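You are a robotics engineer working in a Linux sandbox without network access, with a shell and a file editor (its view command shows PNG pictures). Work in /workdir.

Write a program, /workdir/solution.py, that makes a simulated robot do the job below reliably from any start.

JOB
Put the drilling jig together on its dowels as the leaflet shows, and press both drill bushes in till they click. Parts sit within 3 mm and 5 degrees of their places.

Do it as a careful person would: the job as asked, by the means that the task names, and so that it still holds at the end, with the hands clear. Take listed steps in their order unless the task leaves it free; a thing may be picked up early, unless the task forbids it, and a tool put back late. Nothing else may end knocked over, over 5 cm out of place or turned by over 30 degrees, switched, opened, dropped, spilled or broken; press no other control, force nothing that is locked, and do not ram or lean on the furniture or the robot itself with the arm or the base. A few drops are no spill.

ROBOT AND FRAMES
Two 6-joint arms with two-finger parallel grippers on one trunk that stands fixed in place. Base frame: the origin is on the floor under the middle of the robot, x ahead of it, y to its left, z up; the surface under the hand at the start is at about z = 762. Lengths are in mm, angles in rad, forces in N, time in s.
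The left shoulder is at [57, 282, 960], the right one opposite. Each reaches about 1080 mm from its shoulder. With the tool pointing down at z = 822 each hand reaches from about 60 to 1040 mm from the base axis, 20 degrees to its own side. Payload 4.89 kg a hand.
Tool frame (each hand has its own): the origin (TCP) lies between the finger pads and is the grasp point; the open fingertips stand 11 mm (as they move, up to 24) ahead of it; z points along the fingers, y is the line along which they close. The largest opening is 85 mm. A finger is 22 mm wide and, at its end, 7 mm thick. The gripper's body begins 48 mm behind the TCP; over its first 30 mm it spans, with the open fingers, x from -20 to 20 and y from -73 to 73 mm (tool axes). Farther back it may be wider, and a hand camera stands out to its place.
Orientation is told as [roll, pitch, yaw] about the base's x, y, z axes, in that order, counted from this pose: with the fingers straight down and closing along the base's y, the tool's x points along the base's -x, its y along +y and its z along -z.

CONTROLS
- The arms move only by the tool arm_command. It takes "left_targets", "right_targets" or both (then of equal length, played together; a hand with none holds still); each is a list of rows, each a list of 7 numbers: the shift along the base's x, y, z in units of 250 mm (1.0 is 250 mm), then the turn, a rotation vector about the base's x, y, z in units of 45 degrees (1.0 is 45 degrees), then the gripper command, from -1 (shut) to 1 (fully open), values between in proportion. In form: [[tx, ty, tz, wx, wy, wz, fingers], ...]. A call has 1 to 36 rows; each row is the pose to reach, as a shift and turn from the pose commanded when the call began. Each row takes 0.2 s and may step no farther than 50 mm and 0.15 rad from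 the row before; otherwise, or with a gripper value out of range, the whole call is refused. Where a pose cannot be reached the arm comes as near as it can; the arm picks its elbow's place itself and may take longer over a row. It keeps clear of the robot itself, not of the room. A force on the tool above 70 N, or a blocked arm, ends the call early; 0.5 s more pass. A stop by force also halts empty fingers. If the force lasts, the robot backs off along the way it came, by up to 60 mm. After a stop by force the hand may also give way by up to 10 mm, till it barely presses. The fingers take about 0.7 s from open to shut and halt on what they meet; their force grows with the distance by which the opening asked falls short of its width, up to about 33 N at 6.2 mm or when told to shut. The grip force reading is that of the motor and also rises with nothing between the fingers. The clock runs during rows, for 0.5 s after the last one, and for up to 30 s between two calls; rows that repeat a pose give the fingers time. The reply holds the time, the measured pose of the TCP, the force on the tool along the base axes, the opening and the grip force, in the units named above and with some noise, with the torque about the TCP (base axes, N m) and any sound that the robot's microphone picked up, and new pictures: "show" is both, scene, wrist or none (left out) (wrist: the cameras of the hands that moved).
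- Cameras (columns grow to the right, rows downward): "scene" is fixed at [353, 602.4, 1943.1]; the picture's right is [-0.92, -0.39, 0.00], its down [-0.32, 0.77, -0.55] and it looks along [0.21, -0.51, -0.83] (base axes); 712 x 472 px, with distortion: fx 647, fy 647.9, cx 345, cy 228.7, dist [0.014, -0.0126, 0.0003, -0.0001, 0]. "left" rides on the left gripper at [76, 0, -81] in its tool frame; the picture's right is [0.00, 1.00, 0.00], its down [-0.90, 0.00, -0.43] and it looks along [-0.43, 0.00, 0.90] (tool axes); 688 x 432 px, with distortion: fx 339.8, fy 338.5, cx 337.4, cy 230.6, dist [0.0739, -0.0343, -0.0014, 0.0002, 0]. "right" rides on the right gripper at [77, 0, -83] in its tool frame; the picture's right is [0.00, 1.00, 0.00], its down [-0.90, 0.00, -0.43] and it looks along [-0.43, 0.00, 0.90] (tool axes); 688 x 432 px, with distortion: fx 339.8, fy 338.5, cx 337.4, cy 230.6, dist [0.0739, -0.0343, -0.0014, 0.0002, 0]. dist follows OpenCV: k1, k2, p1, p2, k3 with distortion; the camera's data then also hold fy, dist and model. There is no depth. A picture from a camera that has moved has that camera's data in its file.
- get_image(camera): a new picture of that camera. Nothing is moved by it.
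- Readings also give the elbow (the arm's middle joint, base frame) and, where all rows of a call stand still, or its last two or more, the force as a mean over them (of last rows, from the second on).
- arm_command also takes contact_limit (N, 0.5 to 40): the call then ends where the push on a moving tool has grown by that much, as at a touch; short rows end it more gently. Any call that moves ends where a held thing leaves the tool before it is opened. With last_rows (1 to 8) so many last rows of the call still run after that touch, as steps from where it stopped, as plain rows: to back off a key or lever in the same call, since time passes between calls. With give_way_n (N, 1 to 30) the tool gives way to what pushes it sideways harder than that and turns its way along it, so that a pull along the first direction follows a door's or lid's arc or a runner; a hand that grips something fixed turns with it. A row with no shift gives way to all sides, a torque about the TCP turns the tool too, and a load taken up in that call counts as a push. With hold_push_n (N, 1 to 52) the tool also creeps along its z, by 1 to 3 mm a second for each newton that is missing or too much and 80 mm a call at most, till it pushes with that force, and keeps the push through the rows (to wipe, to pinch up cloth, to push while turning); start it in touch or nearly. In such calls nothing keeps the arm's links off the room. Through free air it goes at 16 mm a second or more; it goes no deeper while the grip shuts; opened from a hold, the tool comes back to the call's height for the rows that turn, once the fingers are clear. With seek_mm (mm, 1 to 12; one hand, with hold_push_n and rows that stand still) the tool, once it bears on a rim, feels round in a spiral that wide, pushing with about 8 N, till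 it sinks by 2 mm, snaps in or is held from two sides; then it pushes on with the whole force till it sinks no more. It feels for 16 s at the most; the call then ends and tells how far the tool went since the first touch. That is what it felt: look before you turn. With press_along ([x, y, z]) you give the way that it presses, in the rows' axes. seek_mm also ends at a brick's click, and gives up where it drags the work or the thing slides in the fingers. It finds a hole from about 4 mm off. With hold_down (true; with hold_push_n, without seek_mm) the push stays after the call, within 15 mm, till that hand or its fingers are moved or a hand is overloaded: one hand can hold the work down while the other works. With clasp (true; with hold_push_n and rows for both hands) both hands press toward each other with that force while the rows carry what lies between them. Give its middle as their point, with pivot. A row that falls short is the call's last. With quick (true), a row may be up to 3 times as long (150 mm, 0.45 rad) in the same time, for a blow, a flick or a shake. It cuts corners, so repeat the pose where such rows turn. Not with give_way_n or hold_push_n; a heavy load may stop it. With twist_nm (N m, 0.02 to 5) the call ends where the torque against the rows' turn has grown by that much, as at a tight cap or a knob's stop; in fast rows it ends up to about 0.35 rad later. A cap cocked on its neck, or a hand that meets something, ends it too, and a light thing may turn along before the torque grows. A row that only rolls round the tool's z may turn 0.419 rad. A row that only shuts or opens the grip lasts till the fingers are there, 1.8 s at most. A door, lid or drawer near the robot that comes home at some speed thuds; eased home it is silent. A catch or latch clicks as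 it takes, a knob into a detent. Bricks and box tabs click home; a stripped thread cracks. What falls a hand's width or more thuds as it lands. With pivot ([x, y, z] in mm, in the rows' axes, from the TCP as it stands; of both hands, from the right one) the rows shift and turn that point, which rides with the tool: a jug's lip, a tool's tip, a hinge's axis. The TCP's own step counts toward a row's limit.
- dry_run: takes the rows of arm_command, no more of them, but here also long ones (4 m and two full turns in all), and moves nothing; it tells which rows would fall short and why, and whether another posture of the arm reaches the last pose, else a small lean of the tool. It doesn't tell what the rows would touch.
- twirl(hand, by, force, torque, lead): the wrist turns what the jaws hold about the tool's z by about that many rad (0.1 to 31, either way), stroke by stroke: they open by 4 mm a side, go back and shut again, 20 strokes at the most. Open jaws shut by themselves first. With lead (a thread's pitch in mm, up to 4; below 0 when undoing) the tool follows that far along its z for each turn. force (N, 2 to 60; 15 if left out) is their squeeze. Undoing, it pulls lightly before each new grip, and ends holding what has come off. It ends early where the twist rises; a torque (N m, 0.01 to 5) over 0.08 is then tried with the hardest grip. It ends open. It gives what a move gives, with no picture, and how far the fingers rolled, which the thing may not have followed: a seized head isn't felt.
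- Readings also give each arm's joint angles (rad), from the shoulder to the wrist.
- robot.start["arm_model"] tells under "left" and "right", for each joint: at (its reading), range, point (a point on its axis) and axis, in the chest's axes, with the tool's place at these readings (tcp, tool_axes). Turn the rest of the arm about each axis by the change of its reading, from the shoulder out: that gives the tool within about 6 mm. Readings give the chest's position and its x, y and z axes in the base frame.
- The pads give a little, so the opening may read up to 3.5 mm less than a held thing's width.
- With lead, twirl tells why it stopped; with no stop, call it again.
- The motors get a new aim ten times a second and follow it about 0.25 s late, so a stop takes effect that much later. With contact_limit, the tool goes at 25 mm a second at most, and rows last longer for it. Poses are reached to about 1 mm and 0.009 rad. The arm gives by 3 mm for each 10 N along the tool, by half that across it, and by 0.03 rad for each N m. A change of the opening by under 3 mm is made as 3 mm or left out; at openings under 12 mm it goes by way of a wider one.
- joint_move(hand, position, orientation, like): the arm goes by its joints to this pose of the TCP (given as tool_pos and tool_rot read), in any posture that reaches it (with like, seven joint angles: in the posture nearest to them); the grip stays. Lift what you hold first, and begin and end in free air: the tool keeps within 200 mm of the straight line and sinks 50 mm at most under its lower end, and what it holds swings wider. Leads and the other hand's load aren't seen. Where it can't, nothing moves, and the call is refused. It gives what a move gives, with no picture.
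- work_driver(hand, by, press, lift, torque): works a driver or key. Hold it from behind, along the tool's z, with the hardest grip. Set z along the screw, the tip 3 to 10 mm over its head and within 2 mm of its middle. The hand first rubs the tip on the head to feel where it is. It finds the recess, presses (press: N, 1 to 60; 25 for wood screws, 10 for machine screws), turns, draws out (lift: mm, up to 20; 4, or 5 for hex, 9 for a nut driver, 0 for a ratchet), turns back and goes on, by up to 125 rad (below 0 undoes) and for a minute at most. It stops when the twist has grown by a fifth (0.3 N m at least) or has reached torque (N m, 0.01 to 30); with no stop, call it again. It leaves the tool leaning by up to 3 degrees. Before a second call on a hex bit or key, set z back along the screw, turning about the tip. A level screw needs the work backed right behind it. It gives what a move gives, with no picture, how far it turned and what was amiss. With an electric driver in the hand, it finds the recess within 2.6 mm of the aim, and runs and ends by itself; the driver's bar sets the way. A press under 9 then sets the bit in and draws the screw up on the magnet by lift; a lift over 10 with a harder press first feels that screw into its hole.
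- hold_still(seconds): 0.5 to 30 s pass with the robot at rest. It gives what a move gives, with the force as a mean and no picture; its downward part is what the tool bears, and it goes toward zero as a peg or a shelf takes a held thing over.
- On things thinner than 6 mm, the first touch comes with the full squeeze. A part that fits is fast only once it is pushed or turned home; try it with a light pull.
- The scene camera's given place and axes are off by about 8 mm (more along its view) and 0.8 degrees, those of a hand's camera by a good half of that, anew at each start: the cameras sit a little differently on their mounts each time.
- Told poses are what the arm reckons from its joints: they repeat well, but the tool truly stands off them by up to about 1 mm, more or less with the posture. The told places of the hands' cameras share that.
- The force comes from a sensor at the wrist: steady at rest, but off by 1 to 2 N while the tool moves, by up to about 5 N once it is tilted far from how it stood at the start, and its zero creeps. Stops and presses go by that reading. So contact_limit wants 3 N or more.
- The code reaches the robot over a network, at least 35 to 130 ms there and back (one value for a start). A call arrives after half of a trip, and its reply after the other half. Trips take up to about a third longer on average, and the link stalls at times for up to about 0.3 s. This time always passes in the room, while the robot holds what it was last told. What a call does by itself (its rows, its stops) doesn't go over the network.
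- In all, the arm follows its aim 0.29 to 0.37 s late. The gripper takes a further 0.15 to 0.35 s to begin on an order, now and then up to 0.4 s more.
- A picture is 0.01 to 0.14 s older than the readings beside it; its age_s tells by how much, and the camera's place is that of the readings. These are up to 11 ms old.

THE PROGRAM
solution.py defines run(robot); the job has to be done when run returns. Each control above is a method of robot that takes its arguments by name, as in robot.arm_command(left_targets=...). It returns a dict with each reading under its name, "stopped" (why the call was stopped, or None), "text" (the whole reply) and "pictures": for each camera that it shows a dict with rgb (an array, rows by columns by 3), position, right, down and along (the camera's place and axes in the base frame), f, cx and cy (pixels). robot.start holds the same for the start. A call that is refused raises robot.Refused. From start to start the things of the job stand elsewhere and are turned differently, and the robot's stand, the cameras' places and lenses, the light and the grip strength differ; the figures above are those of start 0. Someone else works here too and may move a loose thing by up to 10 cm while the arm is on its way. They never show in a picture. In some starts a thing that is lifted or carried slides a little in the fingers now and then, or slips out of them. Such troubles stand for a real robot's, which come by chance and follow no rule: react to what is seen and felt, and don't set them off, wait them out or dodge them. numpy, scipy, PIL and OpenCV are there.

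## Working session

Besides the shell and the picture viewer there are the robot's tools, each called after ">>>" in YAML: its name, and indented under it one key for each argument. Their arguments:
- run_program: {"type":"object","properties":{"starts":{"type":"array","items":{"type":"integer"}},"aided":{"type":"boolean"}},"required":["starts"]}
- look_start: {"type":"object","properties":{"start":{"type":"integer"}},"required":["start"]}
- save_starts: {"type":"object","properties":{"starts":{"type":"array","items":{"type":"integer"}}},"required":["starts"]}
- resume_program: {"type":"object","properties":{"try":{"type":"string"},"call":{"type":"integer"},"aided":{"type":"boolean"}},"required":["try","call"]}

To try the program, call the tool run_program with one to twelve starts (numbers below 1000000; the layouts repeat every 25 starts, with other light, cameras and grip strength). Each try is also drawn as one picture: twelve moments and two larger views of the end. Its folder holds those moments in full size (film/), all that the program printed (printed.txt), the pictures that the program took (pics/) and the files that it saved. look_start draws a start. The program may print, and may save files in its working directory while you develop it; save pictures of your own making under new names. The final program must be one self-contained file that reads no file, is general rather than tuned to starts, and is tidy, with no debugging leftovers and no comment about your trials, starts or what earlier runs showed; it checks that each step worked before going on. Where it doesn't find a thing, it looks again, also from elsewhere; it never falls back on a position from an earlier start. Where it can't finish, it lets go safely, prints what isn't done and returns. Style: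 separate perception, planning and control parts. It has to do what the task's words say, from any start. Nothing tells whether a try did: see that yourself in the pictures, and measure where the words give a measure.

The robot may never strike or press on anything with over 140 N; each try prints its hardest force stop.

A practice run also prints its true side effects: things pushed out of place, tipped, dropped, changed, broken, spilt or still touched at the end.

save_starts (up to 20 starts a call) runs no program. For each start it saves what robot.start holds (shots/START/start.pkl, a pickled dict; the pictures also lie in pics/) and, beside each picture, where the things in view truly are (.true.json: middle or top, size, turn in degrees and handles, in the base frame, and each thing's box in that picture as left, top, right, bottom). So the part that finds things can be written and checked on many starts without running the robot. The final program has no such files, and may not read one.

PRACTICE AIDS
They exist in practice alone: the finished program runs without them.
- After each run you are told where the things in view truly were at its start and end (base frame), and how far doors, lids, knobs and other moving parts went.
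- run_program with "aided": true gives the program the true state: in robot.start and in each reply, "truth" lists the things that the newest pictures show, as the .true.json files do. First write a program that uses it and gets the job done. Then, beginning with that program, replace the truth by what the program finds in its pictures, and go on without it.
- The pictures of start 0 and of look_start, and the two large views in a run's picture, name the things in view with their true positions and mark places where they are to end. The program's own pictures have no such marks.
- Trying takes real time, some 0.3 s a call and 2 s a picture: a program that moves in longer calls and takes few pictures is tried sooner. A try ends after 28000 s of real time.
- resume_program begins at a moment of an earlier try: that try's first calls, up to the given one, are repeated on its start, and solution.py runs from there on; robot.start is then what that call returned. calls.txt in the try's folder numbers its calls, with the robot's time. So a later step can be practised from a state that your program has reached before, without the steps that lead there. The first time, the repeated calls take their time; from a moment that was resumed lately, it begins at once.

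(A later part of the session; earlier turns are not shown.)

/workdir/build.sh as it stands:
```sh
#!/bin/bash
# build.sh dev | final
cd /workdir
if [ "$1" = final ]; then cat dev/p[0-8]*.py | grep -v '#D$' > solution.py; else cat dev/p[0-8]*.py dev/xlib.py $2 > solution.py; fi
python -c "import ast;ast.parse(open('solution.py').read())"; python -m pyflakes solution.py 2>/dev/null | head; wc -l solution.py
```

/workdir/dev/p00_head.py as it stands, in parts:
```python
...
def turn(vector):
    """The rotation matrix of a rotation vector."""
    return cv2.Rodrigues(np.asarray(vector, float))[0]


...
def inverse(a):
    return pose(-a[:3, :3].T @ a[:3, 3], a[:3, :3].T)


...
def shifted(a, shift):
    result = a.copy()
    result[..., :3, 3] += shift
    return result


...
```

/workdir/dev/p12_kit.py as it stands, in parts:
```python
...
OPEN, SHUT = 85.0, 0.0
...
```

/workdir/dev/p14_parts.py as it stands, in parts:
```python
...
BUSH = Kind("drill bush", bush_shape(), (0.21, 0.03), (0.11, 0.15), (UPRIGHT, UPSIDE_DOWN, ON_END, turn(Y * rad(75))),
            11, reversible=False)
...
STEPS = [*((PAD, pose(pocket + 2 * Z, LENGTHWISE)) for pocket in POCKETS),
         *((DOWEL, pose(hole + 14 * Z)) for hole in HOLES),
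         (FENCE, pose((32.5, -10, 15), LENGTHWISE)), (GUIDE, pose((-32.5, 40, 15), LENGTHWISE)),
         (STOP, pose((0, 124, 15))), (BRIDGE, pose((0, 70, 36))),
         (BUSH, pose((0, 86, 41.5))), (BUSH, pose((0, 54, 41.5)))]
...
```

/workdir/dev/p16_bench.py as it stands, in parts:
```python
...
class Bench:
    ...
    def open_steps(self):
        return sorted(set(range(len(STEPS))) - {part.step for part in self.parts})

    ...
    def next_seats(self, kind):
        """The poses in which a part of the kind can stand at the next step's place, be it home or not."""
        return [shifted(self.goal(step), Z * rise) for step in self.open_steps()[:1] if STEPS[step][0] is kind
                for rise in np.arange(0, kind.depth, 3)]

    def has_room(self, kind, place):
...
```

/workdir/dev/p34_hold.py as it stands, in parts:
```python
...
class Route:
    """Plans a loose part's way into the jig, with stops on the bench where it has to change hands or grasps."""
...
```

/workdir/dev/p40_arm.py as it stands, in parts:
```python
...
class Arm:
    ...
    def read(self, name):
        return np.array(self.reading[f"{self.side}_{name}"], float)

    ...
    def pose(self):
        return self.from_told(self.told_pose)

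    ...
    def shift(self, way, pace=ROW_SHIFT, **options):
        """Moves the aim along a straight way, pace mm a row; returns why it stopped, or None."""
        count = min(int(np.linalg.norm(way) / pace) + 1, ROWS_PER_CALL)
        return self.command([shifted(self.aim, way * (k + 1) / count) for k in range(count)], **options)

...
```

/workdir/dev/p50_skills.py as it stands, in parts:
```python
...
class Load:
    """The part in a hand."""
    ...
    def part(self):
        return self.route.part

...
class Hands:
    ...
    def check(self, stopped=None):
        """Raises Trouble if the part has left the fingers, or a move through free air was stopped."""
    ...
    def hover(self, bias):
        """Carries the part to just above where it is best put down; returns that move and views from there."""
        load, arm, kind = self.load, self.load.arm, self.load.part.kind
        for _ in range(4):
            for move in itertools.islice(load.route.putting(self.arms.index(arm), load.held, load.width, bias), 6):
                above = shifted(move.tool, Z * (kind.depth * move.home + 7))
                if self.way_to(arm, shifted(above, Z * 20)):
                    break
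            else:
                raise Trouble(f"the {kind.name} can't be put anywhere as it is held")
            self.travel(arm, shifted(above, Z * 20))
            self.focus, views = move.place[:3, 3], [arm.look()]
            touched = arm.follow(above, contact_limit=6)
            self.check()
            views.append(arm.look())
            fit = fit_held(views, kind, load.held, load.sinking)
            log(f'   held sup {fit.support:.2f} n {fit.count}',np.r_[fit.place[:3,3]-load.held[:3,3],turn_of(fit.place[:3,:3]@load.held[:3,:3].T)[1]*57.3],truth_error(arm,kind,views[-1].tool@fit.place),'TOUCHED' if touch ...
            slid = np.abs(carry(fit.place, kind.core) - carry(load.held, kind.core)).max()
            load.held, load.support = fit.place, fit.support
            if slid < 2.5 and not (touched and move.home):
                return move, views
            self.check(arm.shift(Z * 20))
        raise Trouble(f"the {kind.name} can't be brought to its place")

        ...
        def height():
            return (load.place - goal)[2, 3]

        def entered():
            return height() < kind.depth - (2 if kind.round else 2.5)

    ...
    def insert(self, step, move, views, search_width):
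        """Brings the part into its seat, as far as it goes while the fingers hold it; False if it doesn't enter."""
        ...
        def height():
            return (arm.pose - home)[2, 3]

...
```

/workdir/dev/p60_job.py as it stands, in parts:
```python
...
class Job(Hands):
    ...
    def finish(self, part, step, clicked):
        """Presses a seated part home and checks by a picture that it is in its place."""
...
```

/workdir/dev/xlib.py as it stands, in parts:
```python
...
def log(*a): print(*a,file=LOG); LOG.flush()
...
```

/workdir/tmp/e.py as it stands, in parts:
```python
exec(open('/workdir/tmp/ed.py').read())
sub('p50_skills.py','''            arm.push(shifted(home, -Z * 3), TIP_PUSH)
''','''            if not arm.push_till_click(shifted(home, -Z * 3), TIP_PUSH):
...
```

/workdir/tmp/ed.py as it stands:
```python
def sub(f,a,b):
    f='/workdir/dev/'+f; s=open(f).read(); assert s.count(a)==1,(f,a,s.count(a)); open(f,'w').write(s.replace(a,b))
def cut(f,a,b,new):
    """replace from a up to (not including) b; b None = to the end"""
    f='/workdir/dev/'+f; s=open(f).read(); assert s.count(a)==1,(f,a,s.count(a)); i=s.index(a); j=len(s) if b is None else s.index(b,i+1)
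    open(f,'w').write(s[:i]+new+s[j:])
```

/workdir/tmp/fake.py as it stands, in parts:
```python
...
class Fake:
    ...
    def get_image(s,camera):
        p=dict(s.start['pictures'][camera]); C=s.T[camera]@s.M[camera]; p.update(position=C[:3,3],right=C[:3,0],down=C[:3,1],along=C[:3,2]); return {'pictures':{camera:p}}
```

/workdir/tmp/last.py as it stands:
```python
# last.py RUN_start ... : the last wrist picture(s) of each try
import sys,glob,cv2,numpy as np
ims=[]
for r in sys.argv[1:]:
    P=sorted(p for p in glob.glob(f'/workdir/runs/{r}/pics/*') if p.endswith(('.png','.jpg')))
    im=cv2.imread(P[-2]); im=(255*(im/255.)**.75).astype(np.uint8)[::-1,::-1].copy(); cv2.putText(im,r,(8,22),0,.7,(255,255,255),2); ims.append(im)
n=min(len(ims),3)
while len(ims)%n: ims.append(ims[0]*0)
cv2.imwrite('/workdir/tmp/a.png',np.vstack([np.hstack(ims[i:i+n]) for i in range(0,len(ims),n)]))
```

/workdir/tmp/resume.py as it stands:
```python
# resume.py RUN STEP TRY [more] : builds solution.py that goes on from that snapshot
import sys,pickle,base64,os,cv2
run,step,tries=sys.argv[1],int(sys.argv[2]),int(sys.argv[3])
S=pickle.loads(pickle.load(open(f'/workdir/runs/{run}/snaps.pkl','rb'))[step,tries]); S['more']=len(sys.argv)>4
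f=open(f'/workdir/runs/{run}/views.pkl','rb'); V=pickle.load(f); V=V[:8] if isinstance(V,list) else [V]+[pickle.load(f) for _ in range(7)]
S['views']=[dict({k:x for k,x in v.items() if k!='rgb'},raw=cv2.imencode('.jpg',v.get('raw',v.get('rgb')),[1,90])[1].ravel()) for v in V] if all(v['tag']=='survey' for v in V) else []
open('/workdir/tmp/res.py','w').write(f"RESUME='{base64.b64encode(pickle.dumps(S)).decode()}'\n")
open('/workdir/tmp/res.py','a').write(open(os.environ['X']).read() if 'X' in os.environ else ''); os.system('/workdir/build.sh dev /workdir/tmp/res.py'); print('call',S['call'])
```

>>> resume_program:
  try: "035_start732216"
  call: 439
  aided: true

```text
start 732216: the program ran to its end; ended at 843 s after 22 calls; force stops 0; side effects: none; picture: runs/039_start732216/film.png
truly, at the start (base frame, mm): backing pad middle [701.0, -313.0, 784.0], turned -63.0 degrees; backing pad middle [778.0, -315.0, 784.0], turned -90.0 degrees; long dowel middle [660.0, 210.0, 804.0], turned -90.0 degrees; long dowel middle [660.0, 168.0, 804.0], turned -90.0 degrees; long dowel middle [660.0, 126.0, 804.0], turned -90.0 degrees; long dowel middle [715.0, 210.0, 804.0], turned -90.0 degrees; long dowel middle [715.0, 168.0, 804.0], turned -90.0 degrees; long dowel middle [715.0, 126.0, 804.0], turned -90.0 degrees; long fence middle [865.0, -50.0, 789.0], turned -90.0 degrees; short guide middle [791.0, 199.0, 789.0], turned -127.0 degrees; end stop middle [611.0, -109.0, 789.0], turned -106.0 degrees; bush bridge middle [868.0, -351.0, 780.0], turned 26.0 degrees; drill bush middle [685.0, -423.0, 772.0], turned -55.0 degrees; drill bush middle [799.0, -156.0, 784.0], turned -151.0 degrees; drill bit middle [850.0, 381.0, 826.0],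 turned -90.0 degrees; jig base middle [715.0, -70.0, 786.0], turned -90.0 degrees
truly, at the end (base frame, mm): backing pad middle [715.0, 0.0, 800.0], turned -90.0 degrees; long dowel middle [682.0, 54.0, 812.0], turned -105.0 degrees; long dowel middle [682.0, -1.0, 812.0], turned -33.0 degrees; long dowel middle [683.0, -61.0, 812.0], turned -122.0 degrees; long dowel middle [747.0, 53.0, 812.0], turned -45.0 degrees; long dowel middle [747.0, 0.0, 812.0], turned -21.0 degrees; long fence middle [747.0, -80.0, 813.0], turned -89.0 degrees; short guide middle [682.0, -31.0, 813.0], turned 91.0 degrees; end stop middle [715.0, 53.0, 813.0], turned 0.0 degrees; bush bridge middle [714.0, -1.0, 834.0], turned 92.0 degrees; drill bush middle [685.0, -423.0, 772.0], turned -55.0 degrees; drill bush middle [714.0, 16.0, 849.0], turned -117.0 degrees; jig base middle [715.0, -71.0, 786.0], turned -90.0 degrees; drilling jig board middle [750.0, -70.0, 778.0], turned -90.0 degrees; drilling jig leaflet middle [990.0, -70.0, 905.0], turned -90.0 degrees; extraction switch middle [975.0, 248.0, 808.0], turned to 0.0 degrees (shut 0.0, open 90.0)
truly, parts that move: extraction switch turns from 0 (shut) to 90 (open) degrees: 0 at the start, 0 to 0 on the way, 0 at the end
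```

```bash
cd /workdir && cat runs/039_start732216/log.txt | cut -c1-220; python tmp/last.py 039_start732216
```

```text
begin [('bush bridge', [714.0, -2.0, 834.0], 0, 92.0), ('drill bush', [716.0, 16.0, 846.0], 27, -113.0)] gap 30.8 F [-0.3 -0.2 -0.3]
tool [  0.4  85.4 120.6] [-0.5  0.9  0.0]
met None
shut 90 [('bush bridge', [713.0, -2.0, 834.0], 0, 92.0), ('drill bush', [714.0, 16.0, 849.0], 73, -105.0)] gap 10.8 F [-1.4  1.1 14.4]
open 90 [('bush bridge', [713.0, -2.0, 834.0], 0, 92.0), ('drill bush', [713.0, 16.0, 849.0], 76, -107.0)] gap 45.6 F [-0.3  0.3  0.1]
met None
shut 0 [('bush bridge', [713.0, -2.0, 834.0], 0, 92.0), ('drill bush', [713.0, 15.0, 849.0], 76, -121.0)] gap 21.2 F [-1.0 -0.2  1.7]
open 0 [('bush bridge', [713.0, -2.0, 834.0], 0, 92.0), ('drill bush', [713.0, 14.0, 849.0], 75, -114.0)] gap 46.0 F [-0.3 -0.5  0.2]
met None
shut 90 [('bush bridge', [714.0, -1.0, 834.0], 0, 92.0), ('drill bush', [715.0, 16.0, 850.0], 82, -94.0)] gap 21.2 F [-1.0 -0.3  3.7]
open 90 [('bush bridge', [714.0, -1.0, 834.0], 0, 92.0), ('drill bush', [714.0, 16.0, 849.0], 74, -117.0)] gap 46.4 F [-0.5 -0.4  0.6]
END 843.4
MEM 108
```

View /workdir/tmp/a.png

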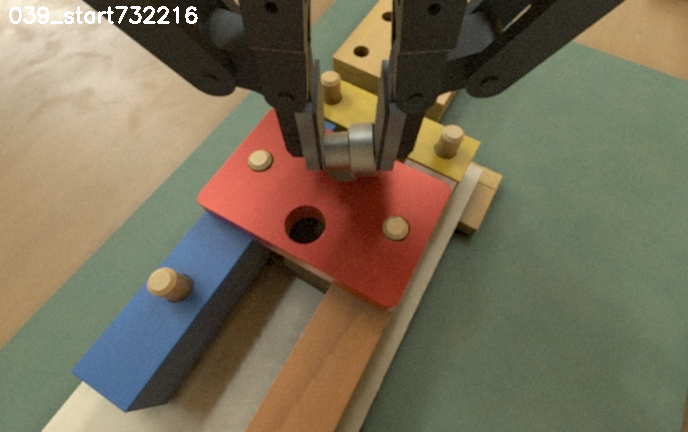

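```bash
cd /workdir && grep -n "def sighting" -A22 dev/p26_find.py && python - <<'E'
exec(open('/workdir/tmp/ed.py').read())
sub('p50_skills.py','''            self.check()
            if entered():
                return True
            arm.shift(Z * 7)
        return False
''','''            self.check()
            if kind is BUSH and entered() and height() > 4:  # it has caught on the rim, and tipped in the fingers
                arm.shift(Z * 12)
                return False
            if entered():
                return True
            arm.shift(Z * 7)
        return False
''')
sub('p16_bench.py','''        """The poses in which a part of the kind can stand at the next step's place, be it home or not."""
        return [shifted(self.goal(step), Z * rise) for step in self.open_steps()[:1] if STEPS[step][0] is kind
                for rise in np.arange(0, kind.depth, 3)]
''','''        """The poses in which a part of the kind can stand at the next step's place: home, higher, or cocked."""
        seats = [pose(Z * rise) for rise in np.arange(0, kind.depth, 3)]
        if kind is BUSH:
            seats += [pose(rotation=turn(Z * rad(yaw))) @ pose(np.sin(tilt) * np.array([6, 0, 12]), turn(Y * tilt))
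                      for tilt in (rad(15), rad(30)) for yaw in range(0, 360, 45)]
        return [self.goal(step) @ seat for step in self.open_steps()[:1] if STEPS[step][0] is kind for seat in seats]
''')
E
cat > tmp/x3.py <<'E'
_restore=restore
def tell(job,tag):
    r=job.robot.get_image(camera='right')
    log(tag,[(t['name'],t['centre'],t['tilt'],t['yaw']) for t in r['truth'] if 'bush' in t['name'] and t['centre'][2]>820], 'gap',job.arms[1].gap,'F',job.arms[1].force)
def restore(robot,S):
    job=_restore(robot,S)
    job.troubled=False; job.busy=[job.arms[1]]
    for a in job.arms: a.told_aim=a.told_pose
    arm=job.arms[1]; arm.opening=SHUT; part=job.bench.parts[6]; part.place=None
    goal=job.bench.goal(12)
    def do_step(step):
        tell(job,'begin')
        held=inverse(arm.pose)@shifted(goal,Z*8.8)
        job.load=Load(arm,Route(job.bench,job.reaches,part,12),held,22,-arm.pose[2,:3])
        arm.shift(Z*12); tell(job,'lifted')
        move,views=job.hover(0); tell(job,'hover')
        log('insert',job.insert(12,move,views,4)); tell(job,'inserted')
        job.finish(part,12,False); tell(job,'end')
    job.do_step=do_step
    return job
E
X=tmp/x3.py python tmp/resume.py 038_start732216 12 0
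```

```text
129:def sighting(views, kind, place, others, spread=3.0, level=False):
130-    """Refines a pose in which the part is thought to rest, and tells how well the pictures bear it out."""
131-    views = [view for view in views if view.shows(carry(place, kind.core), others).mean() > 0.25]
132-    if not views:
133-        return Sighting(place, 0.0, 0.0)
134-
135-    def fitted(near, rise, tip):
136-        belief = Belief(near, (spread, spread, rise, tip, tip, spread / max(kind.radius, 20)))
137-        return fit_shape(views, kind.shape, belief, others=others)
138-
139-    def better(fit, other):
140-        return other if other.whole > fit.whole + 0.02 else fit
141-
142-    fit = fitted(place, 0.5, 0.01)
143-    if len(views) > 1 and not level:
144-        fit = better(fit, fitted(place, 3, 0.15))
145-    along = fit.place[:3, 2 if kind.round else 0]
146-    if kind.radius > 25 and abs(along[2]) < 0.7 and fit.support > 0.25:  # its sides don't tell where its ends are
147-        slides = np.arange(-0.4, 0.4, 1.5 / kind.radius) * kind.radius
148-        places = np.array([shifted(fit.place, along * slide) for slide in slides])
149-        best = share(functools.partial(edge_votes, count=400), views, kind, places, 25).argmax()
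150-        if abs(slides[best]) > 2:
151-            fit = better(fit, fitted(places[best], 0.5, 0.01))
2481 solution.py
call 341
```

>>> resume_program:
  try: "035_start732216"
  call: 430
  aided: true

```text
start 732216: the program ran to its end; ended at 838 s after 30 calls; force stops 0; side effects: none; picture: runs/040_start732216/film.png
truly, at the start (base frame, mm): backing pad middle [701.0, -313.0, 784.0], turned -63.0 degrees; backing pad middle [778.0, -315.0, 784.0], turned -90.0 degrees; long dowel middle [660.0, 210.0, 804.0], turned -90.0 degrees; long dowel middle [660.0, 168.0, 804.0], turned -90.0 degrees; long dowel middle [660.0, 126.0, 804.0], turned -90.0 degrees; long dowel middle [715.0, 210.0, 804.0], turned -90.0 degrees; long dowel middle [715.0, 168.0, 804.0], turned -90.0 degrees; long dowel middle [715.0, 126.0, 804.0], turned -90.0 degrees; long fence middle [865.0, -50.0, 789.0], turned -90.0 degrees; short guide middle [791.0, 199.0, 789.0], turned -127.0 degrees; end stop middle [611.0, -109.0, 789.0], turned -106.0 degrees; bush bridge middle [868.0, -351.0, 780.0], turned 26.0 degrees; drill bush middle [685.0, -423.0, 772.0], turned -55.0 degrees; drill bush middle [799.0, -156.0, 784.0], turned -151.0 degrees; drill bit middle [850.0, 381.0, 826.0], turned -90.0 degrees; jig base middle [715.0, -70.0, 786.0], turned -90.0 degrees
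truly, at the end (base frame, mm): backing pad middle [715.0, 0.0, 800.0], turned -90.0 degrees; backing pad middle [715.0, -155.0, 800.0], turned -90.0 degrees; long dowel middle [682.0, 54.0, 812.0], turned -105.0 degrees; long dowel middle [683.0, -1.0, 812.0], turned -31.0 degrees; long dowel middle [748.0, -160.0, 812.0], turned -150.0 degrees; long dowel middle [683.0, -61.0, 812.0], turned -123.0 degrees; long dowel middle [748.0, 54.0, 812.0], turned -45.0 degrees; long dowel middle [748.0, -1.0, 812.0], turned -21.0 degrees; long fence middle [748.0, -80.0, 813.0], turned -90.0 degrees; short guide middle [683.0, -31.0, 813.0], turned 90.0 degrees; end stop middle [715.0, 54.0, 813.0], turned 0.0 degrees; bush bridge middle [716.0, -1.0, 834.0], turned 90.0 degrees; drill bush middle [685.0, -423.0, 772.0], turned -55.0 degrees; drill bush middle [715.0, 15.0, 840.0], turned -115.0 degrees; jig base middle [715.0, -70.0, 786.0], turned -90.0 degrees; drilling jig board middle [750.0, -70.0, 778.0], turned -90.0 degrees
```

```bash
cd /workdir && cat $(ls -d runs/* | tail -1)/log.txt | grep -v '      push' | cut -c1-220
```

```text
begin [('bush bridge', [715.0, -1.0, 834.0], 0, 90.0), ('drill bush', [715.0, 15.0, 850.0], 11, -115.0)] gap 21.2 F [-0.3 -0.1  1.1]
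lifted [('bush bridge', [715.0, -1.0, 834.0], 0, 90.0), ('drill bush', [714.0, 15.0, 861.0], 11, -115.0)] gap 21.2 F [-0.7  0.1  0.0]
   held sup 0.81 n 126 [-0.1 -0.2 -1.0  9.9] TRUE[-0.7  0.6 -0.1] T11  home True lean 1
hover [('bush bridge', [715.0, -1.0, 834.0], 0, 90.0), ('drill bush', [715.0, 15.0, 858.0], 11, -115.0)] gap 21.2 F [-1.0 -0.3  0.3]
   jig sup 0.60 n 1033 [ 0.3 -0.3  0.2  0.0 -0.0  0.1]
   aligned [ 0.5  0.1 15.2 -0.1  0.2 -0.2]
   down h 1.5 [ 0.2 -0.1] F [-2.2 -1.3  8.2]  TRUE[-0.4  0.2  1.7] T1
   more h 1.7 [ 0.2 -0.1] F [-0.3 -0.9  1.8]  TRUE[-0.4 -0.8  1.7] T1
insert True
inserted [('bush bridge', [715.0, -1.0, 834.0], 0, 90.0), ('drill bush', [715.0, 15.0, 841.0], 0, -115.0)] gap 31.2 F [-0.8 -0.5  0.8]
   press 8 h 1.3 [0.0 0.1] F [-0.6 -0.1  1.7] LIM TRUE[ 1.0 -1.0  1.5] T0
   press 55 h -0.0 [-0.1  0.7] clicks 1 TRUE[ 0.0 -1.0  0.5] T0
   jig sup 0.63 n 644 [ 0.1 -0.1  0.1  0.0 -0.0 -0.1]
   check 0.83 n 56 [ 0.2 -0.2  0.0  1.9 -1.1  0.0] TRUE[-0.0 -1.0  0.5] T0
end [('bush bridge', [716.0, -1.0, 834.0], 0, 90.0), ('drill bush', [715.0, 15.0, 840.0], 0, -115.0)] gap 50.4 F [-0.2 -0.5  0.2]
END 837.5
MEM 247
```

```bash
cd /workdir && cat > tmp/x4.py <<'E'
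_restore=restore
def restore(robot,S):
    job=_restore(robot,S)
    job.troubled=False; job.busy=[job.arms[1]]
    for a in job.arms: a.told_aim=a.told_pose
    arm=job.arms[1]; arm.opening=arm.gap; job.bench.parts[6].place=shifted(job.bench.goal(12),Z*3)
    return job
E
X=tmp/x4.py python tmp/resume.py 038_start732216 12 0
```

```text
2468 solution.py
call 341
```

>>> resume_program:
  try: "035_start732216"
  call: 439
  aided: true

```text
start 732216: the program ran to its end; ended at 929 s after 76 calls; force stops 0; side effects: none; picture: runs/041_start732216/film.png
truly, at the start (base frame, mm): backing pad middle [701.0, -313.0, 784.0], turned -63.0 degrees; backing pad middle [778.0, -315.0, 784.0], turned -90.0 degrees; long dowel middle [660.0, 210.0, 804.0], turned -90.0 degrees; long dowel middle [660.0, 168.0, 804.0], turned -90.0 degrees; long dowel middle [660.0, 126.0, 804.0], turned -90.0 degrees; long dowel middle [715.0, 210.0, 804.0], turned -90.0 degrees; long dowel middle [715.0, 168.0, 804.0], turned -90.0 degrees; long dowel middle [715.0, 126.0, 804.0], turned -90.0 degrees; long fence middle [865.0, -50.0, 789.0], turned -90.0 degrees; short guide middle [791.0, 199.0, 789.0], turned -127.0 degrees; end stop middle [611.0, -109.0, 789.0], turned -106.0 degrees; bush bridge middle [868.0, -351.0, 780.0], turned 26.0 degrees; drill bush middle [685.0, -423.0, 772.0], turned -55.0 degrees; drill bush middle [799.0, -156.0, 784.0], turned -151.0 degrees; drill bit middle [850.0, 381.0, 826.0], turned -90.0 degrees; jig base middle [715.0, -70.0, 786.0], turned -90.0 degrees
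truly, at the end (base frame, mm): backing pad middle [715.0, 0.0, 800.0], turned -90.0 degrees; backing pad middle [715.0, -155.0, 800.0], turned -90.0 degrees; long dowel middle [683.0, 54.0, 812.0], turned -105.0 degrees; long dowel middle [683.0, -1.0, 812.0], turned -33.0 degrees; long dowel middle [748.0, -160.0, 812.0], turned -150.0 degrees; long dowel middle [683.0, -60.0, 812.0], turned -123.0 degrees; long dowel middle [748.0, 54.0, 812.0], turned -45.0 degrees; long dowel middle [748.0, 0.0, 812.0], turned -21.0 degrees; long fence middle [748.0, -80.0, 813.0], turned -90.0 degrees; short guide middle [683.0, -31.0, 813.0], turned 91.0 degrees; end stop middle [715.0, 54.0, 813.0], turned 0.0 degrees; bush bridge middle [715.0, -1.0, 834.0], turned 92.0 degrees; drill bush middle [685.0, -423.0, 772.0], turned -55.0 degrees; drill bush middle [714.0, 15.0, 840.0], turned -155.0 degrees; jig base middle [715.0, -70.0, 786.0], turned -90.0 degrees; drilling jig board middle [750.0, -70.0, 778.0], turned -90.0 degrees
truly, parts that move: extraction switch turns from 0 (shut) to 90 (open) degrees: 0 at the start, 0 to 0 on the way, 0 at the end
Step 13: no click was heard as the drill bush was pressed.
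Step 13: the drill bush isn't home.
```

```bash
cd /workdir && cat $(ls -d runs/* | tail -1)/log.txt | grep -v '      push' | cut -c1-220
```

```text
STEP 12 try 0 t 814 call 341
   press 8 h 10.5 [0.9 0.1] F [-0.7 -0.5  1.9] LIM TRUE[1.0 1.0 6.5] T27
   press 55 h 10.0 [ 0.5 -0.3] clicks 0 TRUE[ 1.0 -0.0  6.5] T22
TROUBLE the drill bush isn't home
STEP 12 try 1 t 858 call 379
   jig sup 0.53 n 1814 [ 0.4  0.5  0.3  0.0 -0.0  0.2]
  wedged 0.3 [186.0 -27.0 -13.0] 0.39 [189.0 -28.0 -10.0] [-0.6  0.3 -0.7]
  spot drill bush 0.8 [ 1.0 86.0 49.0] [0.4 0.1 0.9]
  take drill bush left lean 24 skew 0 w 22 cost 0.8 sup 0.72 merit 0.60 [-0.2 -0.3 -0.1 -0.2 -0.0  0.4] at [ 1.0 86.0 49.0] TRUE[-0.1  0.5 -0.6] T23
   gap 21.6 F [0.1 0.1 1.7] off [-0.1  0.2 -0.1  0.0  0.1 -0.2]
   held sup 0.76 n 120 [-0.2  0.0  0.1  0.2] TRUE[-0.3  0.5 -0.3] T2  home True lean 0
   jig sup 0.54 n 1375 [-0.3 -0.3 -0.0 -0.0 -0.0 -0.1]
   aligned [-0.2 -0.4 16.0 -0.2  0.0 -0.2]
   down h 1.5 [ 0.4 -0.5] F [-0.6 -0.8  2.8] LIM TRUE[-0.3 -0.1  1.8] T2
   more h -0.1 [ 1.0 -0.5] F [-0.8 -0.2  3.9]  TRUE[-0.3 -0.1  1.8] T1
   press 8 h 1.4 [-0.1  0.0] F [-0.6 -0.9  2.2] LIM TRUE[ 0.0 -1.0  1.5] T0
   press 55 h -0.1 [0.1 0.0] clicks 1 TRUE[-1.0 -1.0  0.5] T0
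   jig sup 0.70 n 761 [ 0.2 -0.3 -0.0  0.0  0.0 -0.1]
   check 0.85 n 58 [-0.4 -1.1  0.0  0.8 -3.5  0.1] TRUE[-1.0 -1.0  0.5] T0
END 928.6
MEM 270
```

```bash
cd /workdir && cp -r dev dev_bak9 && ./build.sh final && awk 'length>120' solution.py | wc -l && diff tmp/final_v3.py solution.py; cp solution.py tmp/final_v4.py; md5sum solution.py; grep -nE "open\(|pickle|truth|log\(|keep\(" solution.py | grep -v "np.log\|log(red" | head
```

```text
2358 solution.py
0
523,525c523,528
<         """The poses in which a part of the kind can stand at the next step's place, be it home or not."""
<         return [shifted(self.goal(step), Z * rise) for step in self.open_steps()[:1] if STEPS[step][0] is kind
<                 for rise in np.arange(0, kind.depth, 3)]
---
>         """The poses in which a part of the kind can stand at the next step's place: home, higher, or cocked."""
>         seats = [pose(Z * rise) for rise in np.arange(0, kind.depth, 3)]
>         if kind is BUSH:
>             seats += [pose(rotation=turn(Z * rad(yaw))) @ pose(np.sin(tilt) * np.array([6, 0, 12]), turn(Y * tilt))
>                       for tilt in (rad(15), rad(30)) for yaw in range(0, 360, 45)]
>         return [self.goal(step) @ seat for step in self.open_steps()[:1] if STEPS[step][0] is kind for seat in seats]
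2033a2037,2039
>             if kind is BUSH and entered() and height() > 4:  # it has caught on the rim, and tipped in the fingers
>                 arm.shift(Z * 12)
>                 return False
2ecaf5883eedddcdb5c0de56a3439d5e  solution.py
```

>>> run_program:
  starts: [831101,842202,853305,864407,875508,886610,897713,908814,919917,931019]

```text
start 831101: the program ran to its end; ended at 990 s after 475 calls; force stops 0; side effects: none; picture: runs/042_start831101/film.png
truly, at the start (base frame, mm): backing pad middle [673.0, -389.0, 781.0], turned -158.0 degrees; backing pad middle [715.0, -267.0, 784.0], turned 175.0 degrees; long dowel middle [660.0, 210.0, 804.0], turned -90.0 degrees; long dowel middle [660.0, 168.0, 804.0], turned -90.0 degrees; long dowel middle [660.0, 126.0, 804.0], turned -90.0 degrees; long dowel middle [715.0, 210.0, 804.0], turned -90.0 degrees; long dowel middle [715.0, 168.0, 804.0], turned -90.0 degrees; long dowel middle [715.0, 126.0, 804.0], turned -90.0 degrees; long fence middle [865.0, -50.0, 789.0], turned -90.0 degrees; short guide middle [565.0, 83.0, 775.0], turned 86.0 degrees; end stop middle [813.0, -70.0, 789.0], turned -90.0 degrees; bush bridge middle [898.0, -367.0, 780.0], turned 179.0 degrees; drill bush middle [777.0, -389.0, 773.0], turned 28.0 degrees; drill bush middle [864.0, -213.0, 784.0], turned 163.0 degrees; jig base middle [715.0, -70.0, 786.0], turned -90.0 degrees; drilling jig board middle [750.0, -70.0, 778.0], turned -90.0 degrees
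truly, at the end (base frame, mm): backing pad middle [715.0, 0.0, 800.0], turned -90.0 degrees; backing pad middle [716.0, -156.0, 800.0], turned -90.0 degrees; long dowel middle [748.0, 0.0, 812.0], turned -90.0 degrees; long dowel middle [748.0, -160.0, 812.0], turned -135.0 degrees; long dowel middle [684.0, 54.0, 812.0], turned -65.0 degrees; long dowel middle [683.0, 0.0, 812.0], turned -107.0 degrees; long dowel middle [683.0, -60.0, 812.0], turned -56.0 degrees; long dowel middle [748.0, 54.0, 812.0], turned -54.0 degrees; long fence middle [748.0, -80.0, 813.0], turned -90.0 degrees; short guide middle [684.0, -31.0, 813.0], turned 91.0 degrees; end stop middle [716.0, 54.0, 813.0], turned -180.0 degrees; bush bridge middle [716.0, -1.0, 834.0], turned -90.0 degrees; drill bush middle [716.0, -17.0, 840.0], turned 96.0 degrees; drill bush middle [716.0, 15.0, 840.0], turned -168.0 degrees
truly, parts that move: extraction switch turns from 0 (shut) to 90 (open) degrees: 0 at the start, 0 to 0 on the way, 0 at the end
Step 3: the dowel slipped out of the fingers.
Step 8: the dowel slipped out of the fingers.
The jig is put together.

start 842202: the program ran to its end; ended at 762 s after 389 calls; force stops 0; side effects: none; picture: runs/042_start842202/film.png
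truly, at the start (base frame, mm): backing pad middle [912.0, -99.0, 784.0], turned -101.0 degrees; backing pad middle [686.0, -245.0, 778.0], turned 89.0 degrees; long dowel middle [760.0, 310.0, 804.0], turned -90.0 degrees; long dowel middle [760.0, 268.0, 804.0], turned -90.0 degrees; long dowel middle [760.0, 226.0, 804.0], turned -90.0 degrees; long dowel middle [815.0, 310.0, 804.0], turned -90.0 degrees; long dowel middle [815.0, 268.0, 804.0], turned -90.0 degrees; long dowel middle [815.0, 226.0, 804.0], turned -90.0 degrees; long fence middle [965.0, 50.0, 789.0], turned -90.0 degrees; short guide middle [945.0, 330.0, 789.0], turned -74.0 degrees; end stop middle [860.0, -191.0, 789.0], turned 36.0 degrees; bush bridge middle [982.0, -246.0, 780.0], turned 125.0 degrees; drill bush middle [776.0, -178.0, 784.0], turned 144.0 degrees; drill bush middle [714.0, -49.0, 784.0], turned 36.0 degrees; drill bit middle [950.0, 481.0, 826.0], turned -90.0 degrees; drill bit middle [950.0, 533.0, 826.0], turned -90.0 degrees
truly, at the end (base frame, mm): backing pad middle [815.0, 99.0, 800.0], turned -90.0 degrees; backing pad middle [815.0, -55.0, 800.0], turned 90.0 degrees; long dowel middle [784.0, 40.0, 812.0], turned -105.0 degrees; long dowel middle [848.0, 154.0, 812.0], turned -46.0 degrees; long dowel middle [848.0, 100.0, 812.0], turned -33.0 degrees; long dowel middle [848.0, -60.0, 812.0], turned -58.0 degrees; long dowel middle [783.0, 154.0, 812.0], turned -127.0 degrees; long dowel middle [783.0, 100.0, 812.0], turned -33.0 degrees; long fence middle [848.0, 19.0, 813.0], turned -90.0 degrees; short guide middle [783.0, 69.0, 813.0], turned 91.0 degrees; end stop middle [815.0, 154.0, 813.0], turned 0.0 degrees; bush bridge middle [816.0, 100.0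, 834.0], turned 90.0 degrees; drill bush middle [816.0, 84.0, 840.0], turned -156.0 degrees; drill bush middle [816.0, 116.0, 840.0], turned 56.0 degrees
truly, parts that move: extraction switch turns from 0 (shut) to 90 (open) degrees: 0 at the start, 0 to 0 on the way, 0 at the end
The jig is put together.

start 853305: the program ran to its end; ended at 765 s after 417 calls; force stops 0; side effects: none; picture: runs/042_start853305/film.png
truly, at the start (base frame, mm): backing pad middle [747.0, -352.0, 784.0], turned -23.0 degrees; backing pad middle [845.0, -375.0, 784.0], turned -95.0 degrees; long dowel middle [710.0, 210.0, 804.0], turned -90.0 degrees; long dowel middle [710.0, 168.0, 804.0], turned -90.0 degrees; long dowel middle [710.0, 126.0, 804.0], turned -90.0 degrees; long dowel middle [765.0, 210.0, 804.0], turned -90.0 degrees; long dowel middle [765.0, 168.0, 804.0], turned -90.0 degrees; long dowel middle [765.0, 126.0, 804.0], turned -90.0 degrees; long fence middle [915.0, -50.0, 789.0], turned -90.0 degrees; short guide middle [854.0, 228.0, 789.0], turned -132.0 degrees; end stop middle [863.0, -70.0, 789.0], turned -90.0 degrees; bush bridge middle [855.0, -273.0, 780.0], turned 180.0 degrees; drill bush middle [903.0, -396.0, 772.0], turned 1.0 degrees; drill bush middle [655.0, -229.0, 784.0], turned 110.0 degrees; jig base middle [765.0, -70.0, 786.0], turned -90.0 degrees; drilling jig board middle [800.0, -70.0, 778.0], turned -90.0 degrees
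truly, at the end (base frame, mm): backing pad middle [765.0, 0.0, 800.0], turned 90.0 degrees; backing pad middle [765.0, -155.0, 800.0], turned -90.0 degrees; long dowel middle [733.0, 54.0, 813.0], turned -105.0 degrees; long dowel middle [733.0, 0.0, 812.0], turned -32.0 degrees; long dowel middle [798.0, -160.0, 812.0], turned -146.0 degrees; long dowel middle [798.0, 54.0, 812.0], turned -105.0 degrees; long dowel middle [798.0, 0.0, 812.0], turned -34.0 degrees; long dowel middle [733.0, -60.0, 812.0], turned -105.0 degrees; long fence middle [798.0, -81.0, 813.0], turned -90.0 degrees; short guide middle [733.0, -30.0, 813.0], turned 90.0 degrees; end stop middle [766.0, 54.0, 813.0], turned 179.0 degrees; bush bridge middle [765.0, 1.0, 834.0], turned 90.0 degrees; drill bush middle [765.0, -15.0, 840.0], turned 61.0 degrees; drill bush middle [765.0, 17.0, 840.0], turned 139.0 degrees
truly, parts that move: extraction switch turns from 0 (shut) to 90 (open) degrees: 0 at the start, 0 to 0 on the way, 0 at the end
The jig is put together.

start 864407: the program ran to its end; ended at 828 s after 422 calls; force stops 0; side effects: none; picture: runs/042_start864407/film.png
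truly, at the start (base frame, mm): backing pad middle [763.0, -287.0, 784.0], turned 11.0 degrees; backing pad middle [786.0, -213.0, 784.0], turned -117.0 degrees; long dowel middle [710.0, 260.0, 804.0], turned -90.0 degrees; long dowel middle [710.0, 218.0, 804.0], turned -90.0 degrees; long dowel middle [710.0, 176.0, 804.0], turned -90.0 degrees; long dowel middle [765.0, 260.0, 804.0], turned -90.0 degrees; long dowel middle [765.0, 218.0, 804.0], turned -90.0 degrees; long dowel middle [765.0, 176.0, 804.0], turned -90.0 degrees; long fence middle [915.0, 0.0, 789.0], turned -90.0 degrees; short guide middle [828.0, 260.0, 789.0], turned 82.0 degrees; end stop middle [863.0, -20.0, 789.0], turned -90.0 degrees; bush bridge middle [908.0, -245.0, 780.0], turned 0.0 degrees; drill bush middle [638.0, -25.0, 772.0], turned 100.0 degrees; drill bush middle [854.0, -135.0, 784.0], turned 162.0 degrees; jig base middle [765.0, -20.0, 786.0], turned -90.0 degrees; drilling jig board middle [800.0, -20.0, 778.0], turned -90.0 degrees
truly, at the end (base frame, mm): backing pad middle [765.0, -105.0, 800.0], turned 90.0 degrees; backing pad middle [766.0, 50.0, 800.0], turned -90.0 degrees; long dowel middle [733.0, 104.0, 812.0], turned -105.0 degrees; long dowel middle [733.0, 50.0, 812.0], turned -30.0 degrees; long dowel middle [798.0, -110.0, 812.0], turned -150.0 degrees; long dowel middle [733.0, -10.0, 812.0], turned -89.0 degrees; long dowel middle [798.0, 104.0, 812.0], turned -45.0 degrees; long dowel middle [798.0, 50.0, 812.0], turned -30.0 degrees; long fence middle [798.0, -30.0, 813.0], turned -90.0 degrees; short guide middle [733.0, 20.0, 813.0], turned -90.0 degrees; end stop middle [766.0, 104.0, 813.0], turned -180.0 degrees; bush bridge middle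 [766.0, 50.0, 834.0], turned -90.0 degrees; drill bush middle [766.0, 34.0, 840.0], turned -155.0 degrees; drill bush middle [766.0, 66.0, 840.0], turned 174.0 degrees
truly, parts that move: extraction switch turns from 0 (shut) to 90 (open) degrees: 0 at the start, 0 to 0 on the way, 0 at the end
Step 14: the drill bush slipped out of the fingers.
The jig is put together.

start 875508: the program ran to its end; ended at 693 s after 385 calls; force stops 0; side effects: none; picture: runs/042_start875508/film.png
truly, at the start (base frame, mm): backing pad middle [860.0, -189.0, 784.0], turned 163.0 degrees; backing pad middle [846.0, -126.0, 784.0], turned 180.0 degrees; long dowel middle [660.0, 260.0, 804.0], turned -90.0 degrees; long dowel middle [660.0, 218.0, 804.0], turned -90.0 degrees; long dowel middle [660.0, 176.0, 804.0], turned -90.0 degrees; long dowel middle [715.0, 260.0, 804.0], turned -90.0 degrees; long dowel middle [715.0, 218.0, 804.0], turned -90.0 degrees; long dowel middle [715.0, 176.0, 804.0], turned -90.0 degrees; long fence middle [863.0, 64.0, 789.0], turned -90.0 degrees; short guide middle [813.0, 250.0, 789.0], turned -170.0 degrees; end stop middle [608.0, -148.0, 789.0], turned -100.0 degrees; bush bridge middle [879.0, -295.0, 780.0], turned 75.0 degrees; drill bush middle [587.0, 3.0, 772.0], turned 52.0 degrees; drill bush middle [796.0, -243.0, 784.0], turned -71.0 degrees; drill bit middle [850.0, 431.0, 826.0], turned -90.0 degrees; drill bit middle [850.0, 483.0, 826.0], turned -90.0 degrees
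truly, at the end (base frame, mm): backing pad middle [715.0, -106.0, 800.0], turned -90.0 degrees; backing pad middle [716.0, 49.0, 800.0], turned -90.0 degrees; long dowel middle [683.0, 104.0, 812.0], turned -120.0 degrees; long dowel middle [683.0, 50.0, 812.0], turned -33.0 degrees; long dowel middle [748.0, -111.0, 812.0], turned -149.0 degrees; long dowel middle [683.0, -10.0, 812.0], turned -122.0 degrees; long dowel middle [748.0, 103.0, 812.0], turned -34.0 degrees; long dowel middle [748.0, 50.0, 812.0], turned -30.0 degrees; long fence middle [748.0, -30.0, 813.0], turned -90.0 degrees; short guide middle [683.0, 19.0, 813.0], turned 90.0 degrees; end stop middle [716.0, 103.0, 813.0], turned 0.0 degrees; bush bridge middle [716.0, 50.0, 834.0], turned 90.0 degrees; drill bush middle [716.0, 34.0, 840.0], turned 79.0 degrees; drill bush middle [716.0, 66.0, 840.0], turned -42.0 degrees
truly, parts that move: extraction switch turns from 0 (shut) to 90 (open) degrees: 0 at the start, 0 to 0 on the way, 0 at the end; drill power switch turns from 0 (shut) to 90 (open) degrees: 0 at the start, 0 to 0 on the way, 0 at the end
Step 5: the dowel slipped out of the fingers.
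The jig is put together.

start 886610: the program ran to its end; ended at 842 s after 428 calls; force stops 0; side effects: none; picture: runs/042_start886610/film.png
truly, at the start (base frame, mm): backing pad middle [692.0, -59.0, 782.0], turned -163.0 degrees; backing pad middle [879.0, -125.0, 784.0], turned 122.0 degrees; long dowel middle [760.0, 360.0, 804.0], turned -90.0 degrees; long dowel middle [760.0, 318.0, 804.0], turned -90.0 degrees; long dowel middle [760.0, 276.0, 804.0], turned -90.0 degrees; long dowel middle [815.0, 360.0, 804.0], turned -90.0 degrees; long dowel middle [815.0, 318.0, 804.0], turned -90.0 degrees; long dowel middle [815.0, 276.0, 804.0], turned -90.0 degrees; long fence middle [965.0, 100.0, 789.0], turned -90.0 degrees; short guide middle [910.0, 305.0, 789.0], turned -90.0 degrees; end stop middle [970.0, 345.0, 789.0], turned -61.0 degrees; bush bridge middle [958.0, -145.0, 780.0], turned 0.0 degrees; drill bush middle [891.0, -271.0, 772.0], turned -172.0 degrees; drill bush middle [766.0, -225.0, 785.0], turned 88.0 degrees; jig base middle [815.0, 80.0, 786.0], turned -90.0 degrees
truly, at the end (base frame, mm): backing pad middle [815.0, 150.0, 800.0], turned 90.0 degrees; backing pad middle [815.0, -5.0, 800.0], turned 90.0 degrees; long dowel middle [848.0, -10.0, 812.0], turned -149.0 degrees; long dowel middle [848.0, 204.0, 812.0], turned -150.0 degrees; long dowel middle [783.0, 90.0, 812.0], turned -105.0 degrees; long dowel middle [848.0, 150.0, 812.0], turned -149.0 degrees; long dowel middle [783.0, 150.0, 812.0], turned -149.0 degrees; long dowel middle [783.0, 204.0, 812.0], turned -90.0 degrees; long fence middle [848.0, 70.0, 813.0], turned -90.0 degrees; short guide middle [783.0, 120.0, 813.0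], turned 91.0 degrees; end stop middle [815.0, 204.0, 813.0], turned 179.0 degrees; bush bridge middle [815.0, 149.0, 834.0], turned -90.0 degrees; drill bush middle [815.0, 133.0, 840.0], turned 99.0 degrees; drill bush middle [815.0, 165.0, 840.0], turned 119.0 degrees
truly, parts that move: extraction switch turns from 0 (shut) to 90 (open) degrees: 0 at the start, 0 to 0 on the way, 0 at the end; drill power switch turns from 0 (shut) to 90 (open) degrees: 0 at the start, 0 to 0 on the way, 0 at the end
Step 14: the drill bush isn't where it was.
The jig is put together.

start 897713: the program ran to its end; ended at 764 s after 424 calls; force stops 0; side effects: none; picture: runs/042_start897713/film.png
truly, at the start (base frame, mm): backing pad middle [737.0, -257.0, 781.0], turned -166.0 degrees; backing pad middle [949.0, -392.0, 781.0], turned 145.0 degrees; long dowel middle [810.0, 210.0, 804.0], turned -90.0 degrees; long dowel middle [810.0, 168.0, 804.0], turned -90.0 degrees; long dowel middle [810.0, 126.0, 804.0], turned -90.0 degrees; long dowel middle [865.0, 210.0, 804.0], turned -90.0 degrees; long dowel middle [865.0, 168.0, 804.0], turned -90.0 degrees; long dowel middle [865.0, 126.0, 804.0], turned -90.0 degrees; long fence middle [1015.0, -50.0, 789.0], turned -90.0 degrees; short guide middle [986.0, 197.0, 789.0], turned 17.0 degrees; end stop middle [736.0, -105.0, 786.0], turned 47.0 degrees; bush bridge middle [1060.0, -351.0, 778.0], turned 111.0 degrees; drill bush middle [848.0, -253.0, 784.0], turned -88.0 degrees; drill bush middle [940.0, -296.0, 784.0], turned 166.0 degrees
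truly, at the end (base frame, mm): backing pad middle [866.0, -156.0, 800.0], turned -90.0 degrees; backing pad middle [866.0, 0.0, 800.0], turned 90.0 degrees; long dowel middle [898.0, 53.0, 812.0], turned -105.0 degrees; long dowel middle [898.0, -1.0, 812.0], turned -89.0 degrees; long dowel middle [898.0, -161.0, 812.0], turned -121.0 degrees; long dowel middle [833.0, -61.0, 812.0], turned -90.0 degrees; long dowel middle [833.0, -1.0, 812.0], turned -31.0 degrees; long dowel middle [833.0, 53.0, 812.0], turned -105.0 degrees; long fence middle [898.0, -81.0, 813.0], turned -90.0 degrees; short guide middle [833.0, -31.0, 813.0], turned -90.0 degrees; end stop middle [866.0, 53.0, 813.0], turned 0.0 degrees; bush bridge middle [865.0, -1.0, 834.0], turned 91.0 degrees; drill bush middle [865.0, 15.0, 840.0], turned -58.0 degrees; drill bush middle [865.0, -17.0, 840.0], turned -133.0 degrees
truly, parts that move: extraction switch turns from 0 (shut) to 90 (open) degrees: 0 at the start, 0 to 0 on the way, 0 at the end
The jig is put together.

start 908814: the program ran to its end; ended at 729 s after 396 calls; force stops 0; side effects: none; picture: runs/042_start908814/film.png
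truly, at the start (base frame, mm): backing pad middle [742.0, -288.0, 782.0], turned 82.0 degrees; backing pad middle [659.0, -111.0, 784.0], turned -180.0 degrees; long dowel middle [710.0, 310.0, 804.0], turned -90.0 degrees; long dowel middle [710.0, 268.0, 804.0], turned -90.0 degrees; long dowel middle [710.0, 226.0, 804.0], turned -90.0 degrees; long dowel middle [765.0, 310.0, 804.0], turned -90.0 degrees; long dowel middle [765.0, 268.0, 804.0], turned -90.0 degrees; long dowel middle [765.0, 226.0, 804.0], turned -90.0 degrees; long fence middle [915.0, 50.0, 789.0], turned -90.0 degrees; short guide middle [854.0, 285.0, 789.0], turned 11.0 degrees; end stop middle [870.0, 3.0, 789.0], turned -85.0 degrees; bush bridge middle [895.0, -235.0, 780.0], turned -42.0 degrees; drill bush middle [668.0, 45.0, 784.0], turned -35.0 degrees; drill bush middle [658.0, -185.0, 784.0], turned 163.0 degrees; jig base middle [765.0, 30.0, 786.0], turned -90.0 degrees; drilling jig board middle [800.0, 30.0, 778.0], turned -90.0 degrees
truly, at the end (base frame, mm): backing pad middle [765.0, 99.0, 800.0], turned -90.0 degrees; backing pad middle [765.0, -56.0, 800.0], turned -90.0 degrees; long dowel middle [733.0, 153.0, 812.0], turned -90.0 degrees; long dowel middle [733.0, 99.0, 812.0], turned -30.0 degrees; long dowel middle [733.0, 39.0, 812.0], turned -45.0 degrees; long dowel middle [798.0, 100.0, 812.0], turned -150.0 degrees; long dowel middle [798.0, 153.0, 812.0], turned -90.0 degrees; long dowel middle [797.0, -61.0, 812.0], turned -32.0 degrees; long fence middle [798.0, 19.0, 813.0], turned -90.0 degrees; short guide middle [733.0, 69.0, 813.0], turned -90.0 degrees; end stop middle [766.0, 153.0, 813.0], turned 0.0 degrees; bush bridge middle [766.0,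 100.0, 834.0], turned -90.0 degrees; drill bush middle [765.0, 116.0, 840.0], turned -35.0 degrees; drill bush middle [766.0, 84.0, 840.0], turned 103.0 degrees
truly, parts that move: extraction switch turns from 0 (shut) to 90 (open) degrees: 0 at the start, 0 to 0 on the way, 0 at the end; drill power switch turns from 0 (shut) to 90 (open) degrees: 0 at the start, 0 to 0 on the way, 0 at the end
Step 12: the bush bridge slipped out of the fingers.
The jig is put together.

start 919917: the program ran to its end; ended at 706 s after 372 calls; force stops 0; side effects: none; picture: runs/042_start919917/film.png
truly, at the start (base frame, mm): backing pad middle [590.0, -106.0, 781.0], turned -115.0 degrees; backing pad middle [781.0, -217.0, 784.0], turned -111.0 degrees; long dowel middle [660.0, 260.0, 804.0], turned -90.0 degrees; long dowel middle [660.0, 218.0, 804.0], turned -90.0 degrees; long dowel middle [660.0, 176.0, 804.0], turned -90.0 degrees; long dowel middle [715.0, 260.0, 804.0], turned -90.0 degrees; long dowel middle [715.0, 218.0, 804.0], turned -90.0 degrees; long dowel middle [715.0, 176.0, 804.0], turned -90.0 degrees; long fence middle [865.0, 0.0, 789.0], turned -90.0 degrees; short guide middle [811.0, 272.0, 789.0], turned -177.0 degrees; end stop middle [844.0, 192.0, 789.0], turned 84.0 degrees; bush bridge middle [898.0, -310.0, 780.0], turned -105.0 degrees; drill bush middle [591.0, -255.0, 773.0], turned -27.0 degrees; drill bush middle [883.0, -214.0, 784.0], turned 87.0 degrees; drill bit middle [850.0, 431.0, 826.0], turned -90.0 degrees; drill bit middle [850.0, 483.0, 826.0], turned -90.0 degrees
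truly, at the end (base frame, mm): backing pad middle [715.0, 50.0, 800.0], turned -90.0 degrees; backing pad middle [715.0, -105.0, 800.0], turned -90.0 degrees; long dowel middle [683.0, 104.0, 812.0], turned -105.0 degrees; long dowel middle [683.0, 50.0, 812.0], turned -33.0 degrees; long dowel middle [748.0, -110.0, 812.0], turned -150.0 degrees; long dowel middle [683.0, -10.0, 812.0], turned -120.0 degrees; long dowel middle [748.0, 104.0, 812.0], turned -45.0 degrees; long dowel middle [748.0, 50.0, 812.0], turned -33.0 degrees; long fence middle [748.0, -30.0, 813.0], turned -90.0 degrees; short guide middle [683.0, 20.0, 813.0], turned 90.0 degrees; end stop middle [716.0, 104.0, 813.0], turned -179.0 degrees; bush bridge middle [714.0, 50.0, 834.0], turned -91.0 degrees; drill bush middle [714.0, 34.0, 840.0], turned 23.0 degrees; drill bush middle [715.0, 66.0, 840.0], turned 114.0 degrees
truly, parts that move: extraction switch turns from 0 (shut) to 90 (open) degrees: 0 at the start, 0 to 0 on the way, 0 at the end; drill power switch turns from 0 (shut) to 90 (open) degrees: 0 at the start, 0 to 0 on the way, 0 at the end
The jig is put together.

start 931019: the program ran to its end; ended at 766 s after 410 calls; force stops 0; side effects: none; picture: runs/042_start931019/film.png
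truly, at the start (base frame, mm): backing pad middle [903.0, -207.0, 784.0], turned -173.0 degrees; backing pad middle [886.0, -295.0, 784.0], turned -67.0 degrees; long dowel middle [760.0, 260.0, 804.0], turned -90.0 degrees; long dowel middle [760.0, 218.0, 804.0], turned -90.0 degrees; long dowel middle [760.0, 176.0, 804.0], turned -90.0 degrees; long dowel middle [815.0, 260.0, 804.0], turned -90.0 degrees; long dowel middle [815.0, 218.0, 804.0], turned -90.0 degrees; long dowel middle [815.0, 176.0, 804.0], turned -90.0 degrees; long fence middle [665.0, 115.0, 775.0], turned -88.0 degrees; short guide middle [930.0, 210.0, 789.0], turned -149.0 degrees; end stop middle [955.0, 97.0, 789.0], turned 138.0 degrees; bush bridge middle [993.0, -335.0, 779.0], turned -160.0 degrees; drill bush middle [921.0, -140.0, 784.0], turned -18.0 degrees; drill bush middle [961.0, -255.0, 784.0], turned -69.0 degrees; drill bit middle [950.0, 431.0, 826.0], turned -90.0 degrees; drill bit middle [950.0, 483.0, 826.0], turned -90.0 degrees
truly, at the end (base frame, mm): backing pad middle [816.0, 50.0, 800.0], turned -90.0 degrees; backing pad middle [816.0, -104.0, 800.0], turned -90.0 degrees; long dowel middle [848.0, 104.0, 812.0], turned -105.0 degrees; long dowel middle [848.0, 50.0, 812.0], turned -34.0 degrees; long dowel middle [848.0, -110.0, 812.0], turned -124.0 degrees; long dowel middle [783.0, -10.0, 812.0], turned -35.0 degrees; long dowel middle [783.0, 50.0, 812.0], turned -30.0 degrees; long dowel middle [783.0, 104.0, 812.0], turned -90.0 degrees; long fence middle [848.0, -29.0, 813.0], turned -90.0 degrees; short guide middle [783.0, 20.0, 813.0], turned 91.0 degrees; end stop middle [815.0, 104.0, 813.0], turned -180.0 degrees; bush bridge middle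 [815.0, 50.0, 834.0], turned -90.0 degrees; drill bush middle [815.0, 66.0, 840.0], turned -4.0 degrees; drill bush middle [815.0, 34.0, 840.0], turned -8.0 degrees
truly, parts that move: extraction switch turns from 0 (shut) to 90 (open) degrees: 0 at the start, 0 to 0 on the way, 0 at the end
The jig is put together.
```

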